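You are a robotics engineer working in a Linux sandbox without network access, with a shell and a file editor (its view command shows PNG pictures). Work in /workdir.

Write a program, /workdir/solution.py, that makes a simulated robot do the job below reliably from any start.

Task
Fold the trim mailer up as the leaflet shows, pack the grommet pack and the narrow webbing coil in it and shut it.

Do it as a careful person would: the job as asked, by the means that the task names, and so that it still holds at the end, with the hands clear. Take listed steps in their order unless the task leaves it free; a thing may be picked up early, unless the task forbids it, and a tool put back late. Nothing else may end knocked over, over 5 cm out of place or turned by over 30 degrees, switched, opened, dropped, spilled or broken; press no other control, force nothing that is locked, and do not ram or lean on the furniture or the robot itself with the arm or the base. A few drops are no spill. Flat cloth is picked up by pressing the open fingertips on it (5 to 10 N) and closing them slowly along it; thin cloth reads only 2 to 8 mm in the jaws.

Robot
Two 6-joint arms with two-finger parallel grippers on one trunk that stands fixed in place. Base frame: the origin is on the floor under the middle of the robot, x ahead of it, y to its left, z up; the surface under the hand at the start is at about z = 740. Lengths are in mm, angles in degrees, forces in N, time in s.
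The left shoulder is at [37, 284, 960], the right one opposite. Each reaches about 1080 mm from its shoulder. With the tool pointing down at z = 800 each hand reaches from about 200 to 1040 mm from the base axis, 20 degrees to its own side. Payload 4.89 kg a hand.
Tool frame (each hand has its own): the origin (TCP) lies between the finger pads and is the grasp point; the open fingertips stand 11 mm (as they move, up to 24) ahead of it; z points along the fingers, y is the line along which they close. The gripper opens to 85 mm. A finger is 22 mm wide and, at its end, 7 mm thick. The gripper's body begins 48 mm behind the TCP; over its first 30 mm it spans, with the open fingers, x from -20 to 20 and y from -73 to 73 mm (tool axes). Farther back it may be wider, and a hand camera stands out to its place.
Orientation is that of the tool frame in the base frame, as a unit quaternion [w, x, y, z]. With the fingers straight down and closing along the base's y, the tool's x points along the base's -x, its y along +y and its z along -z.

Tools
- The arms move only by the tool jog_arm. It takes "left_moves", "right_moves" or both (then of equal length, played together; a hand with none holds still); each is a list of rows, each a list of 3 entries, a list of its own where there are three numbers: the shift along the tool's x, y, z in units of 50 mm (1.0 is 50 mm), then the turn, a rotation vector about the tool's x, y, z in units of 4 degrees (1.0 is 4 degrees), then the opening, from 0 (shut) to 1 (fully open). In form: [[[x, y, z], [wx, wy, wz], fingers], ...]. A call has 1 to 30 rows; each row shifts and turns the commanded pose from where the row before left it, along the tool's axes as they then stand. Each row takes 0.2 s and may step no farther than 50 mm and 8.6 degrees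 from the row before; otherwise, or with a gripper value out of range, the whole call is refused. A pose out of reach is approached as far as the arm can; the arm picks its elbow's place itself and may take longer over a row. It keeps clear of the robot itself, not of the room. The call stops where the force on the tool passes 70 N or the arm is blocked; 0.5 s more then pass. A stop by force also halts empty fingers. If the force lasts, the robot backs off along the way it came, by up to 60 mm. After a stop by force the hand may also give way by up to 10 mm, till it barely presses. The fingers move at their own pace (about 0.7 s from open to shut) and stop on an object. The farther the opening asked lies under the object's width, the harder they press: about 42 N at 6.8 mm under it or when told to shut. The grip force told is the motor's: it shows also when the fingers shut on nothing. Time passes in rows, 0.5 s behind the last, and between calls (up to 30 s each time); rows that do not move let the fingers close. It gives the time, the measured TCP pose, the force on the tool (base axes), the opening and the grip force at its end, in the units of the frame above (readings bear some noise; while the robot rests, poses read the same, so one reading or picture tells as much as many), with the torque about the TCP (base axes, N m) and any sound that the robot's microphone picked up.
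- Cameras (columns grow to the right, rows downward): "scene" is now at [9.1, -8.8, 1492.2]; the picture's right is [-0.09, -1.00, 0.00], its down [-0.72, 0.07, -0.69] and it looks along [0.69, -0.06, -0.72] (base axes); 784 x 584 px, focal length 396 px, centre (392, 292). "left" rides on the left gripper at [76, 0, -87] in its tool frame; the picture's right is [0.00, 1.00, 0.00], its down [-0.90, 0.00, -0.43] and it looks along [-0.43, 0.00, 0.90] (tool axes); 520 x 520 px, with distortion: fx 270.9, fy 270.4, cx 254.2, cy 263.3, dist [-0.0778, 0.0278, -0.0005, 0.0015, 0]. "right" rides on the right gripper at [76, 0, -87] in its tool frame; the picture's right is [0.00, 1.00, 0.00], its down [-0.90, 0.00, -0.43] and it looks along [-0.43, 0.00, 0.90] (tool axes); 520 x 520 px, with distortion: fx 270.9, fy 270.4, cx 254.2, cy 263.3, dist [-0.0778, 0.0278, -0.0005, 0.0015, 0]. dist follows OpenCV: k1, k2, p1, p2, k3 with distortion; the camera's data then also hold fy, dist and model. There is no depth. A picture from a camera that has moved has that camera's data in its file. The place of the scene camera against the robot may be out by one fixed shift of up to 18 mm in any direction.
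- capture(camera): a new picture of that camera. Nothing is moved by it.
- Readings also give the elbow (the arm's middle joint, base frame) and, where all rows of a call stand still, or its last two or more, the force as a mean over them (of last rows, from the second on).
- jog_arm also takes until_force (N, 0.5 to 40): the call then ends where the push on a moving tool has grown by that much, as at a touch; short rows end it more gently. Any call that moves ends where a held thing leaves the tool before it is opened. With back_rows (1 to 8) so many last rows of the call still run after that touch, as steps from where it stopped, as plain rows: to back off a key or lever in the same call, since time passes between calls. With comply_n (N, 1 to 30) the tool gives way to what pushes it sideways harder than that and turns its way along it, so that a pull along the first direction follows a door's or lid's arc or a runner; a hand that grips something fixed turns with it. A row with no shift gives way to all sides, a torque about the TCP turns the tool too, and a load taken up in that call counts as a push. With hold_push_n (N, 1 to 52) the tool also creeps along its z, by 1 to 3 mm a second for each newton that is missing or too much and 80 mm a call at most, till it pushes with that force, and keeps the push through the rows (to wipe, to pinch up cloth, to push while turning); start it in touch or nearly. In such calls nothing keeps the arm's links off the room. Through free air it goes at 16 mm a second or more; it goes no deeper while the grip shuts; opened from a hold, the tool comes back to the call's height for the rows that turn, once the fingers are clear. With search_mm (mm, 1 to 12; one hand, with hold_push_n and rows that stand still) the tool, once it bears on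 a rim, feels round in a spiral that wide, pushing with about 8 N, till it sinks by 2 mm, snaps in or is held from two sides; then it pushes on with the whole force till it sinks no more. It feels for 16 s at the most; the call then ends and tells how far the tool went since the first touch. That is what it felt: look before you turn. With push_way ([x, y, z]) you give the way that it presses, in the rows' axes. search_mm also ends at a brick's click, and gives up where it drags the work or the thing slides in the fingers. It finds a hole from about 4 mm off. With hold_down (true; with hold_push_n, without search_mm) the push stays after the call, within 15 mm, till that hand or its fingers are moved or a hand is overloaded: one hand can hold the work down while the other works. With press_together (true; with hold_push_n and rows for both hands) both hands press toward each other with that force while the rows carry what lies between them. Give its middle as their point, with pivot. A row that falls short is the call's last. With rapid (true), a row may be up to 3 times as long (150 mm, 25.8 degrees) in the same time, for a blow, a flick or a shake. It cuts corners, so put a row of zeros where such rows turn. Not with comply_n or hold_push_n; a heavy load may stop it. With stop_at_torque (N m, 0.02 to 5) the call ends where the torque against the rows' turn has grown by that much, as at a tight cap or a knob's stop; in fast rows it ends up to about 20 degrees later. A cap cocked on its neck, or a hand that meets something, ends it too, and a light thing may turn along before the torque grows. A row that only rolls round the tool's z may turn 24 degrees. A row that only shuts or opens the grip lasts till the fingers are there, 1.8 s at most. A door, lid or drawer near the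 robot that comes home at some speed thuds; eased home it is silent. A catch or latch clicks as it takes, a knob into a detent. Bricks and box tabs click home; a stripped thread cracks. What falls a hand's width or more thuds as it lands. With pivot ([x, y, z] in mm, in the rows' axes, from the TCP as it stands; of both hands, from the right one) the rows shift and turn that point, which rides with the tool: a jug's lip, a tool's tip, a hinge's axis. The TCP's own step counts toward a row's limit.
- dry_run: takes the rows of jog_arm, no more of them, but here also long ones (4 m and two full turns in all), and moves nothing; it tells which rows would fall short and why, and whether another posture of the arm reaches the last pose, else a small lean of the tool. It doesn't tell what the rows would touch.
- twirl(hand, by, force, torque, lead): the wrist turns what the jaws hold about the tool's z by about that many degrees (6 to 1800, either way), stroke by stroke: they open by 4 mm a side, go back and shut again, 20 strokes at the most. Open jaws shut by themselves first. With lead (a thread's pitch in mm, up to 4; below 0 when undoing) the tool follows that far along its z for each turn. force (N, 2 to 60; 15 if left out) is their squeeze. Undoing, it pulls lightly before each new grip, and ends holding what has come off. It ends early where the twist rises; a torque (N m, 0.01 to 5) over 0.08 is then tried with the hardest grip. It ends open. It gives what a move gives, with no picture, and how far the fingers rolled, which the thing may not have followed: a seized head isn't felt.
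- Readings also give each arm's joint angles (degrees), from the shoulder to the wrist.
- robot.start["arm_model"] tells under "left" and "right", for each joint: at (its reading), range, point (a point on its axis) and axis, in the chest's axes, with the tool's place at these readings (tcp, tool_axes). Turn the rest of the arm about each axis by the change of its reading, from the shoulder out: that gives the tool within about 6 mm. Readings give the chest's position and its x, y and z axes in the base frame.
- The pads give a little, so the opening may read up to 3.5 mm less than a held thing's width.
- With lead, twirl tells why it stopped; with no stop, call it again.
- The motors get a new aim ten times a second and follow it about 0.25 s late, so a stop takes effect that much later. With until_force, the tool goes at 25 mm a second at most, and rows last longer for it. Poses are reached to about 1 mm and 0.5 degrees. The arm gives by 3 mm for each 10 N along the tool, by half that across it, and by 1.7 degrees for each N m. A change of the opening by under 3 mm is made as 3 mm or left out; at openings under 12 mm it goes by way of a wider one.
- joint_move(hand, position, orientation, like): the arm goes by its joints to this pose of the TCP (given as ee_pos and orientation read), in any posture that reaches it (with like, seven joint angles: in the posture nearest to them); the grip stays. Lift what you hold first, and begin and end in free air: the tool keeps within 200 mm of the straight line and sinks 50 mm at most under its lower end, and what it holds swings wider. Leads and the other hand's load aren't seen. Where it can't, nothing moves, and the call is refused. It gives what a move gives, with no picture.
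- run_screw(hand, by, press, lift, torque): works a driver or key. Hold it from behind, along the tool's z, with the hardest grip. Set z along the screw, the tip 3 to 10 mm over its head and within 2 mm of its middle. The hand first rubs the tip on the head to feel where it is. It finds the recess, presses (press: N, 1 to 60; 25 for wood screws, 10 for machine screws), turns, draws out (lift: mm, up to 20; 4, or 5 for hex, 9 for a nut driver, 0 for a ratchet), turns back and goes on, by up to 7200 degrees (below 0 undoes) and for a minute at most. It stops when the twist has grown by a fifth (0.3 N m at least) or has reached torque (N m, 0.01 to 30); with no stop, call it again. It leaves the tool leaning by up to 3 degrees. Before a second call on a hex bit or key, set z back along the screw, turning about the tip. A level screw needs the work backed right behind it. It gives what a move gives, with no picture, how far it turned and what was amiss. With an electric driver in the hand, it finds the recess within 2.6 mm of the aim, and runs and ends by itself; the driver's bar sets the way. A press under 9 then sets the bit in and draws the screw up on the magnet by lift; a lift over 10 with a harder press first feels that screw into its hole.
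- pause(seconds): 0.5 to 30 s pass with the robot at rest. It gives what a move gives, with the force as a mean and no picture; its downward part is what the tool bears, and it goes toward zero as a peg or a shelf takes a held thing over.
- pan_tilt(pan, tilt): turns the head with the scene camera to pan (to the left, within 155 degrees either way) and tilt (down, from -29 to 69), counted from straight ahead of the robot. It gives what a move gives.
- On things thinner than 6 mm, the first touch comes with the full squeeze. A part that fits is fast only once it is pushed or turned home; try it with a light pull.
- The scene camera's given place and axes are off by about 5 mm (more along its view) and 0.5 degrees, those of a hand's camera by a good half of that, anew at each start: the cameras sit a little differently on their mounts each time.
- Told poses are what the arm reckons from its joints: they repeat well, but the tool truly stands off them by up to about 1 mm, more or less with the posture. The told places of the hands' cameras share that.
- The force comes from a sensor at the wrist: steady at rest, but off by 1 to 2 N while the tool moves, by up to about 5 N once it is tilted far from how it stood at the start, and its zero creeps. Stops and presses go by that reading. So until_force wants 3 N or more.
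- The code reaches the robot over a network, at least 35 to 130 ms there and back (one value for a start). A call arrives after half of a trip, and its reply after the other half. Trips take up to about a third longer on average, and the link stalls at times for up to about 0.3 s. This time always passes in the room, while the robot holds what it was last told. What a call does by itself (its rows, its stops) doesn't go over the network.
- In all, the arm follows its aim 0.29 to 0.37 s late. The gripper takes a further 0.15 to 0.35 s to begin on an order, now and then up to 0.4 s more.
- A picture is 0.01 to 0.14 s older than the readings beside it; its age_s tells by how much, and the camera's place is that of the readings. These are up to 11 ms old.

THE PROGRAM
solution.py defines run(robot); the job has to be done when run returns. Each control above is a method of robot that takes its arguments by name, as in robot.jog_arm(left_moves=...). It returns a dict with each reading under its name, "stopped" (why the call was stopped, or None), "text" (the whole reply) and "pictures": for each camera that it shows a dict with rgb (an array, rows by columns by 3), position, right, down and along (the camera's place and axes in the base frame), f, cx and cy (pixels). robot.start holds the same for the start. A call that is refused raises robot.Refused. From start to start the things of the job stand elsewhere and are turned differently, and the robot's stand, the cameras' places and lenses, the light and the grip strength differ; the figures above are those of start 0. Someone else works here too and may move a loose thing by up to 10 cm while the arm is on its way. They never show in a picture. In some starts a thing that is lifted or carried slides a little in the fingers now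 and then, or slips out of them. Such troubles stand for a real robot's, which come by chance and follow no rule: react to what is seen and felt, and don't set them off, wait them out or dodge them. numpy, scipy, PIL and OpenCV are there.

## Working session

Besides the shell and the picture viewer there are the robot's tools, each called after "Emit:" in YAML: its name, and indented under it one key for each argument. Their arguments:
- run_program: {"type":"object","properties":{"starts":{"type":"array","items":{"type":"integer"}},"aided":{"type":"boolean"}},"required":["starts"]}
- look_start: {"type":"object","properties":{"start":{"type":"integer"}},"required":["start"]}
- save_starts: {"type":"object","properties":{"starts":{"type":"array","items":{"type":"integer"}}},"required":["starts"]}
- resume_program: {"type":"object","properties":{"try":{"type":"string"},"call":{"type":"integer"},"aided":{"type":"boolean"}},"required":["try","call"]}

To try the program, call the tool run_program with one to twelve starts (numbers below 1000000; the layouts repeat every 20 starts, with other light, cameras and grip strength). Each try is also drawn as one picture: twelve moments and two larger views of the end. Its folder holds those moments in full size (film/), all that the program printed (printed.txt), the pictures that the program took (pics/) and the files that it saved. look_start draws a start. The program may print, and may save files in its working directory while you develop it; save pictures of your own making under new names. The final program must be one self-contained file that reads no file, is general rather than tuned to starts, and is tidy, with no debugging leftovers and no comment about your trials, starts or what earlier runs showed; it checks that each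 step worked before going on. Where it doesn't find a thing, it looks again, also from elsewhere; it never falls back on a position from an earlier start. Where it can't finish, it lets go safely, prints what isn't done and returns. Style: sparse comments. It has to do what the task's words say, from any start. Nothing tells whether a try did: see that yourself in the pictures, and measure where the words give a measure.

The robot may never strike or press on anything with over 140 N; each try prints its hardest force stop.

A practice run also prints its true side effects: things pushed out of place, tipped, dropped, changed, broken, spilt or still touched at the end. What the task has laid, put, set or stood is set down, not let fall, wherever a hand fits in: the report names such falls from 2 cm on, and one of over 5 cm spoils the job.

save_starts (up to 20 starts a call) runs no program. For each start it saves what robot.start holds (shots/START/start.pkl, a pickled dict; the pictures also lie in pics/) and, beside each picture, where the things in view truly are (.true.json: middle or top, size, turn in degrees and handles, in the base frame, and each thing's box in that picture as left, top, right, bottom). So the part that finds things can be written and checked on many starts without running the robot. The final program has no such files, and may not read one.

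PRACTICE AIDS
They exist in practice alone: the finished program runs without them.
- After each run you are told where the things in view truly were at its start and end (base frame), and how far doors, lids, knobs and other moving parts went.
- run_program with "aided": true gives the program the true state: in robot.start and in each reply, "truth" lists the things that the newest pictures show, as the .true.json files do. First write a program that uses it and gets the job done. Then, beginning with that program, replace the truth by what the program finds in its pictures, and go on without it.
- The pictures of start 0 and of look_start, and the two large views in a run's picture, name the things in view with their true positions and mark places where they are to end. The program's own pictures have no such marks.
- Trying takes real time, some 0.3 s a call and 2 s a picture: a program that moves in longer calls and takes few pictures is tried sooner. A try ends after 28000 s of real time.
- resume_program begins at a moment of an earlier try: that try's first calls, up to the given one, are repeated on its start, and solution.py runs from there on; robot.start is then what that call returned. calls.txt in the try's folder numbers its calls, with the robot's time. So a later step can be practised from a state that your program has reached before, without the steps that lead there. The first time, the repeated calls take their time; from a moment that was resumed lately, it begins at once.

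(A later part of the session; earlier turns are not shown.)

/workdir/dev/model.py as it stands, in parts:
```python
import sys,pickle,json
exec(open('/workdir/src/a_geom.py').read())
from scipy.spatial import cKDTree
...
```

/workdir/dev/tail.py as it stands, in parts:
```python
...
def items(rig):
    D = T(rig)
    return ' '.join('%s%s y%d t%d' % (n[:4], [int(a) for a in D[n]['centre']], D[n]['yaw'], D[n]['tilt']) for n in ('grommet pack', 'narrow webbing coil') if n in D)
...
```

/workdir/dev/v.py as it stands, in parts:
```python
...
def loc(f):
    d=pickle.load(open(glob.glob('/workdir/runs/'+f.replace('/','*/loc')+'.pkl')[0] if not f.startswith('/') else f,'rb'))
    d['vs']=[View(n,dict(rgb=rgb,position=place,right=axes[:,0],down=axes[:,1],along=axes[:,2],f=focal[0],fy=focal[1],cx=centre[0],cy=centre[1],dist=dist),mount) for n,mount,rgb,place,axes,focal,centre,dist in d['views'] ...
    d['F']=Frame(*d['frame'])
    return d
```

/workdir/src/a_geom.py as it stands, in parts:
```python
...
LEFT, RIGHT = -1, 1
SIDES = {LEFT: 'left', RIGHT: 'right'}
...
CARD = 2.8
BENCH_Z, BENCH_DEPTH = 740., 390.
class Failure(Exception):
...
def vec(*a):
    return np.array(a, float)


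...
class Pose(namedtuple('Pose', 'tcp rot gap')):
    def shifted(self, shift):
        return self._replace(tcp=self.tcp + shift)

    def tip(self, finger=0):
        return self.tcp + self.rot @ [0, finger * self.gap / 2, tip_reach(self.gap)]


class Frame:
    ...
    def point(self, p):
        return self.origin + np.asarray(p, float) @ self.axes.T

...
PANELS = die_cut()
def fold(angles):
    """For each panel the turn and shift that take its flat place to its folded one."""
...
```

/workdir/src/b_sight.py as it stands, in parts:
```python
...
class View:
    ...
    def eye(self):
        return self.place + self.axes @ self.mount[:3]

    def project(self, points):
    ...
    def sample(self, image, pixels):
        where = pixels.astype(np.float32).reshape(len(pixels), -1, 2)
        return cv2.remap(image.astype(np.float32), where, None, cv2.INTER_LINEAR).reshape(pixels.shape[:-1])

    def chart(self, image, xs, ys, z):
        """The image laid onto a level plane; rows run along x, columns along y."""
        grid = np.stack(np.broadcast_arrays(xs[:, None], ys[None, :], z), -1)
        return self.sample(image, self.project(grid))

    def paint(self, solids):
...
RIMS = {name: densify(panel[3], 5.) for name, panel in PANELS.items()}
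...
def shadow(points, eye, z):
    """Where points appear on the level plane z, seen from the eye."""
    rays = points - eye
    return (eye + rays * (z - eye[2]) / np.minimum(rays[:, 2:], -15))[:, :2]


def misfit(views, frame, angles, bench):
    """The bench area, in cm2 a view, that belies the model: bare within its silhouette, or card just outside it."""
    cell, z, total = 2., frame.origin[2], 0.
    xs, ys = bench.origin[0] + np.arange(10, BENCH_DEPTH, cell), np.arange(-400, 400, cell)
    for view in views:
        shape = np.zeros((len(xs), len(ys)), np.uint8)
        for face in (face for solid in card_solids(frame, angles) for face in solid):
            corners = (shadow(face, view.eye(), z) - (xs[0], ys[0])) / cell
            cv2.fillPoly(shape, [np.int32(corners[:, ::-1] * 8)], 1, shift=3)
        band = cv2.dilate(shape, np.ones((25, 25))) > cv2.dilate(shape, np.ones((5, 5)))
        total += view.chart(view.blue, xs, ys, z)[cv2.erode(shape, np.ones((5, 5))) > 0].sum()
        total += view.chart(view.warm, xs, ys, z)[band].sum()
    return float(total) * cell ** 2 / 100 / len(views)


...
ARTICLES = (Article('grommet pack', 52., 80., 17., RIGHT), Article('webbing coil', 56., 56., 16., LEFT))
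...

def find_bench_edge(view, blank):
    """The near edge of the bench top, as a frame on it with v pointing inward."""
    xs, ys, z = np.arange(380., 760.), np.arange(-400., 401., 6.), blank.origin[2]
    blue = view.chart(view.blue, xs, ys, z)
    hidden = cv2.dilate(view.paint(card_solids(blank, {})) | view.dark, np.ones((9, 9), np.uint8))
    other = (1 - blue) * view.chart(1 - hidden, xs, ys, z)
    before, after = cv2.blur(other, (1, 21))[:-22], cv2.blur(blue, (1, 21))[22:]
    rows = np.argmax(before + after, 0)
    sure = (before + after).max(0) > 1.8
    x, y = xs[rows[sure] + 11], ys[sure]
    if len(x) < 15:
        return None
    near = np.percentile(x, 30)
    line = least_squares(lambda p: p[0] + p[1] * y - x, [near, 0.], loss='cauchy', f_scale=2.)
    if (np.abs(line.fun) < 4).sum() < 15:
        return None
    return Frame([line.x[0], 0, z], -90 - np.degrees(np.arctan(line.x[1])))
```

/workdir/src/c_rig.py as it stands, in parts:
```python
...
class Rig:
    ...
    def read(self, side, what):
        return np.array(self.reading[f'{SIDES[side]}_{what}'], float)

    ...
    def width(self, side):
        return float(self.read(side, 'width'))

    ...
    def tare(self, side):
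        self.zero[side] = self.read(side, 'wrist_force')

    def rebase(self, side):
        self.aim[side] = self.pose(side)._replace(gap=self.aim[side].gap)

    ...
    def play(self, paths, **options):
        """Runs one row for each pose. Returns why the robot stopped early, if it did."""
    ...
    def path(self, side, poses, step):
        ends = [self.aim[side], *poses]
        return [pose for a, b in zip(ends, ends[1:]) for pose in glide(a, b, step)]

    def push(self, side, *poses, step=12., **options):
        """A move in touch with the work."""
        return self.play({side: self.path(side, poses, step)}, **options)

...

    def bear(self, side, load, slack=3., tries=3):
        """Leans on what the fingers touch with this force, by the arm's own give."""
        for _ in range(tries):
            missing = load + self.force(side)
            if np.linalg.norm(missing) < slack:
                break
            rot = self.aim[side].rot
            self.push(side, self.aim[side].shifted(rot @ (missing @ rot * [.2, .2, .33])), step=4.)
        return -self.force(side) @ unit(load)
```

View /workdir/z.png

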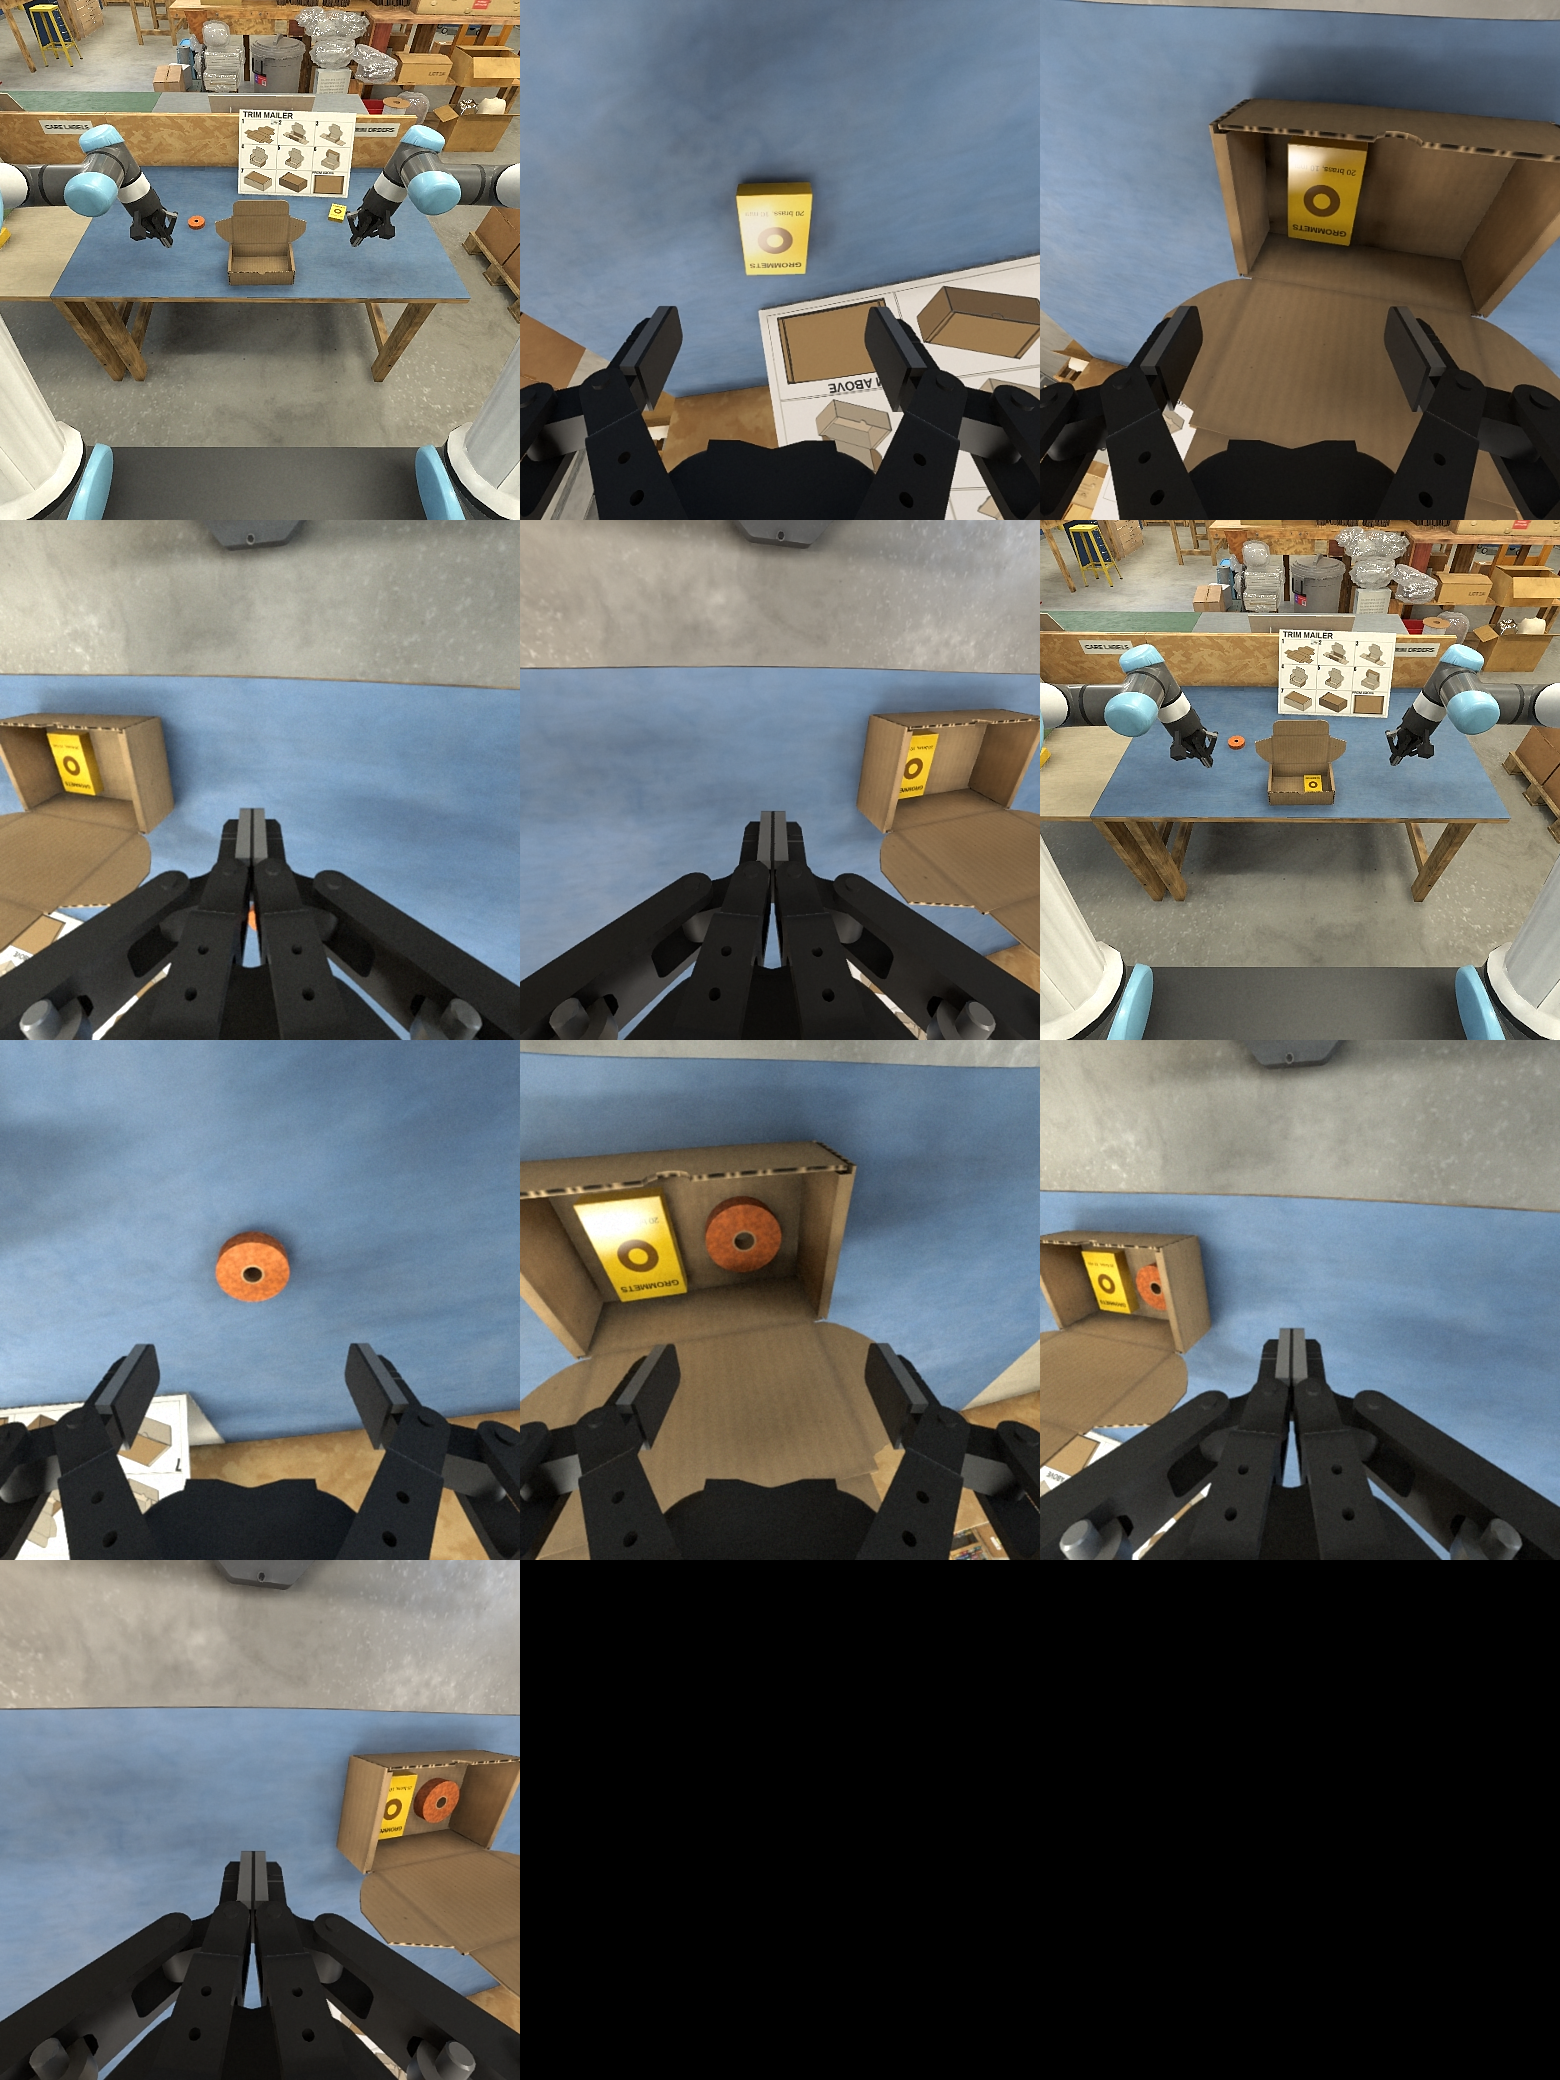

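```bash
cd /workdir && cp -r src /tmp/src_bak1 && sed -n 150,175p runs/042_start29/calls.txt | cut -c1-200; grep -h -i "stop" runs/0{26,34,42,36}*/calls.txt | cut -c1-170 | awk '{$1="";print}' | sed 's/[0-9.]\+/N/g' | sort | uniq -c | sort -rn | head -20
```

```text
150 272.3 s jog_arm
151 273.6 s jog_arm
152 275.3 s jog_arm
153 276.9 s jog_arm
154 278.3 s jog_arm
155 280.6 s jog_arm
156 284.5 s jog_arm
157 286.5 s jog_arm
158 289.8 s jog_arm
159 293.2 s jog_arm
160 295.1 s jog_arm
161 296.6 s jog_arm
162 298.2 s jog_arm
163 299.2 s jog_arm
164 301.0 s jog_arm
165 301.9 s jog_arm
166 303.1 s jog_arm
167 304.9 s jog_arm
168 306.3 s jog_arm
169 307.3 s jog_arm
170 308.3 s jog_arm
171 309.8 s jog_arm
172 310.8 s jog_arm
173 312.3 s jog_arm
174 313.7 s jog_arm
175 315.7 s jog_arm
```

```bash
cd /workdir && python3 - <<'E'
import re
def sub(path, old, new, count=1):
    s = open(path).read()
    assert old in s, (path, old[:60])
    open(path, 'w').write(s.replace(old, new, count))

# ---- sight
sub('src/b_sight.py', '''def misfit(views, frame, angles, bench):
    """The bench area, in cm2 a view, that belies the model: bare within its silhouette, or card just outside it."""
    cell, z, total = 2., frame.origin[2], 0.
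    xs, ys = bench.origin[0] + np.arange(10, BENCH_DEPTH, cell), np.arange(-400, 400, cell)
    for view in views:
        shape = np.zeros((len(xs), len(ys)), np.uint8)
        for face in (face for solid in card_solids(frame, angles) for face in solid):
            corners = (shadow(face, view.eye(), z) - (xs[0], ys[0])) / cell
            cv2.fillPoly(shape, [np.int32(corners[:, ::-1] * 8)], 1, shift=3)
        band = cv2.dilate(shape, np.ones((25, 25))) > cv2.dilate(shape, np.ones((5, 5)))
        total += view.chart(view.blue, xs, ys, z)[cv2.erode(shape, np.ones((5, 5))) > 0].sum()
        total += view.chart(view.warm, xs, ys, z)[band].sum()
    return float(total) * cell ** 2 / 100 / len(views)
''', '''def misfit(view, frame, angles, bench, others=()):
    """The bench area in cm2 that belies the model: bare within its silhouette, or card just outside it."""
    cell, z = 2., frame.origin[2]
    xs, ys = bench.origin[0] + np.arange(10, BENCH_DEPTH, cell), np.arange(-400, 400, cell)
    shape = np.zeros((len(xs), len(ys)), np.uint8)
    for face in (face for solid in card_solids(frame, angles) for face in solid):
        corners = (shadow(face, view.eye(), z) - (xs[0], ys[0])) / cell
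        cv2.fillPoly(shape, [np.int32(corners[:, ::-1] * 8)], 1, shift=3)
    core = cv2.erode(shape, np.ones((5, 5))) > 0
    band = cv2.dilate(shape, np.ones((25, 25))) > cv2.dilate(shape, np.ones((5, 5)))
    for other in others:
        band &= np.hypot(xs[:, None] - other.origin[0], ys - other.origin[1]) > 75
    cells = view.chart(view.blue, xs, ys, z)[core].sum() + view.chart(view.warm, xs, ys, z)[band].sum()
    return float(cells) * cell ** 2 / 100


def relief(view, frame, angles, panel):
    """How plainly, from 0 to 1, a flap's free edges show near its expected angle, even against other card."""
    grey = cv2.GaussianBlur(np.log(view.rgb[..., 0] + 10), (0, 0), 1.)
    slope = np.hypot(cv2.Sobel(grey, cv2.CV_32F, 1, 0), cv2.Sobel(grey, cv2.CV_32F, 0, 1))
    slope = cv2.dilate(np.minimum(slope / .4, 1), np.ones((3, 3)))
    slope[cv2.dilate(view.dark.astype(np.uint8), np.ones((7, 7))) > 0] = 0
    points = RIMS[panel][0]
    points = points[np.abs(points[:, 0] - PANELS[panel][1][0]) > 12]
    places = [fold({**angles, panel: angles[panel] + off})[panel] for off in range(-6, 13, 3)]
    return max(view.sample(slope, view.project(frame.point(points @ rot.T + shift))).mean() for rot, shift in places)
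''')
sub('src/b_sight.py', '''def find_bench_edge(''', '''def find_packed(views, article, frame):
    """Where an article lies in the open box, told from the card by its hue; as u and v."""
    us, vs = np.arange(-84., 85.), np.arange(-54., 55.)
    grid = frame.point(np.stack(np.broadcast_arrays(us[:, None], vs, CARD + article.height), -1))
    seen = np.zeros(grid.shape[:2], np.float32)
    for view in views:
        card = (view.paint(card_solids(frame, {'back': 90, 'front': 90})[:5]) > 0) & view.warm
        hue, sat = np.median(view.hue[card]), np.median(view.sat[card])
        glare = view.rgb.min(-1) > 1.7 * np.median(view.rgb.min(-1)[card])
        thing = ((view.hue < hue - 7) & (view.sat > sat) if article.length == article.width
                 else (view.hue > hue + 7) & view.warm | glare & ~view.bench)
        seen = np.maximum(seen, view.sample(thing, view.project(grid)))
    _, share, _, (col, row) = cv2.minMaxLoc(cv2.blur(seen, (45, 45), borderType=cv2.BORDER_CONSTANT))
    return vec(us[row], vs[col]) if share > .45 else None


def find_bench_edge(''')

# ---- rig
s = open('src/c_rig.py').read()
a, b = s.index('    def push(self'), s.index('    def bear(')
s = s[:a] + '''    def push(self, side, *poses, step=12.):
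        """A move in touch with the work."""
        if stopped := self.play({side: self.path(side, poses, step)}):
            raise Failure(f'the {SIDES[side]} hand was {stopped}')

    def travel(self, goals, step=48.):
        """A move of one hand or both through free air."""
        stopped = self.play({side: self.path(side, poses, step) for side, poses in goals.items()})
        if stopped and 'left the tool' in stopped:
            stopped = self.play({side: self.path(side, poses, step) for side, poses in goals.items()})
        for side, poses in goals.items():
            self.rebase(side)
            self.tare(side)
            if stopped or np.linalg.norm(self.aim[side].tcp - poses[-1].tcp) > 20:
                raise Failure(f'the {SIDES[side]} hand did not get where it was sent ({stopped})')

    def move(self, side, *poses, step=48.):
        self.travel({side: poses}, step)

    def grip(self, side, gap):
        self.play({side: [self.aim[side]._replace(gap=gap)]})
        return self.width(side)

    def feel(self, side, shift, step=2., newtons=4.):
        """Moves on until something is touched; tells whether it was."""
        return bool(self.play({side: self.path(side, [self.aim[side].shifted(shift)], step)}, until_force=newtons))

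''' + s[b:]
open('src/c_rig.py', 'w').write(s)
sub('src/a_geom.py', '''    def tip(self''', '''    def backed(self, way):
        return self.shifted(-way * self.rot[:, 2])

    def tip(self''')
E
cat > dev/t21.py <<'E'
exec(open('/workdir/dev/v.py').read())
for f in ('034/336','034/359','034/383','034/408','034/432'):
    d=loc(f)
    print(f,[find_packed(d['vs'][:2],a,d['F']) for a in ARTICLES],[round(relief(v,d['F'],{**d['angles'],('wing',s):90},('wing',s)),2) for v,s in zip(d['vs'],SIDES)])
for f in ('042/168','042/199','042/208','042/245','042/268'):
    d=loc(f)
    for v in d['vs'][:-1]:
        s=LEFT if v.name=='left' else RIGHT
        print(f,v.name,[(d['angles'].get(p,0),round(relief(v,d['F'],{**d['angles'],p:90},p),2)) for p in [('front ear',s),('back ear',s)]])
E
python3 dev/t21.py
```

```text
034/336 [None, None] [np.float32(0.3), np.float32(0.33)]
034/359 [array([ 36., -14.]), None] [np.float32(0.28), np.float32(0.29)]
034/383 [array([ 33., -14.]), array([-26.,  -4.])] [np.float32(0.3), np.float32(0.28)]
034/408 [array([ 37., -15.]), array([-26.,  -4.])] [np.float32(0.82), np.float32(0.27)]
034/432 [array([33., 21.]), array([-26.,  -4.])] [np.float32(0.82), np.float32(0.87)]
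042/168 right [(0, np.float32(0.44)), (0, np.float32(0.66))]
042/199 left [(0, np.float32(0.39)), (0, np.float32(0.55))]
042/199 right [(90.0, np.float32(1.0)), (90.0, np.float32(0.95))]
042/208 left [(0, np.float32(0.36)), (0, np.float32(0.52))]
042/208 right [(90.0, np.float32(1.0)), (90.0, np.float32(0.99))]
042/245 left [(90.0, np.float32(0.97)), (90.0, np.float32(0.97))]
042/268 left [(90.0, np.float32(0.94)), (90.0, np.float32(0.97))]
```

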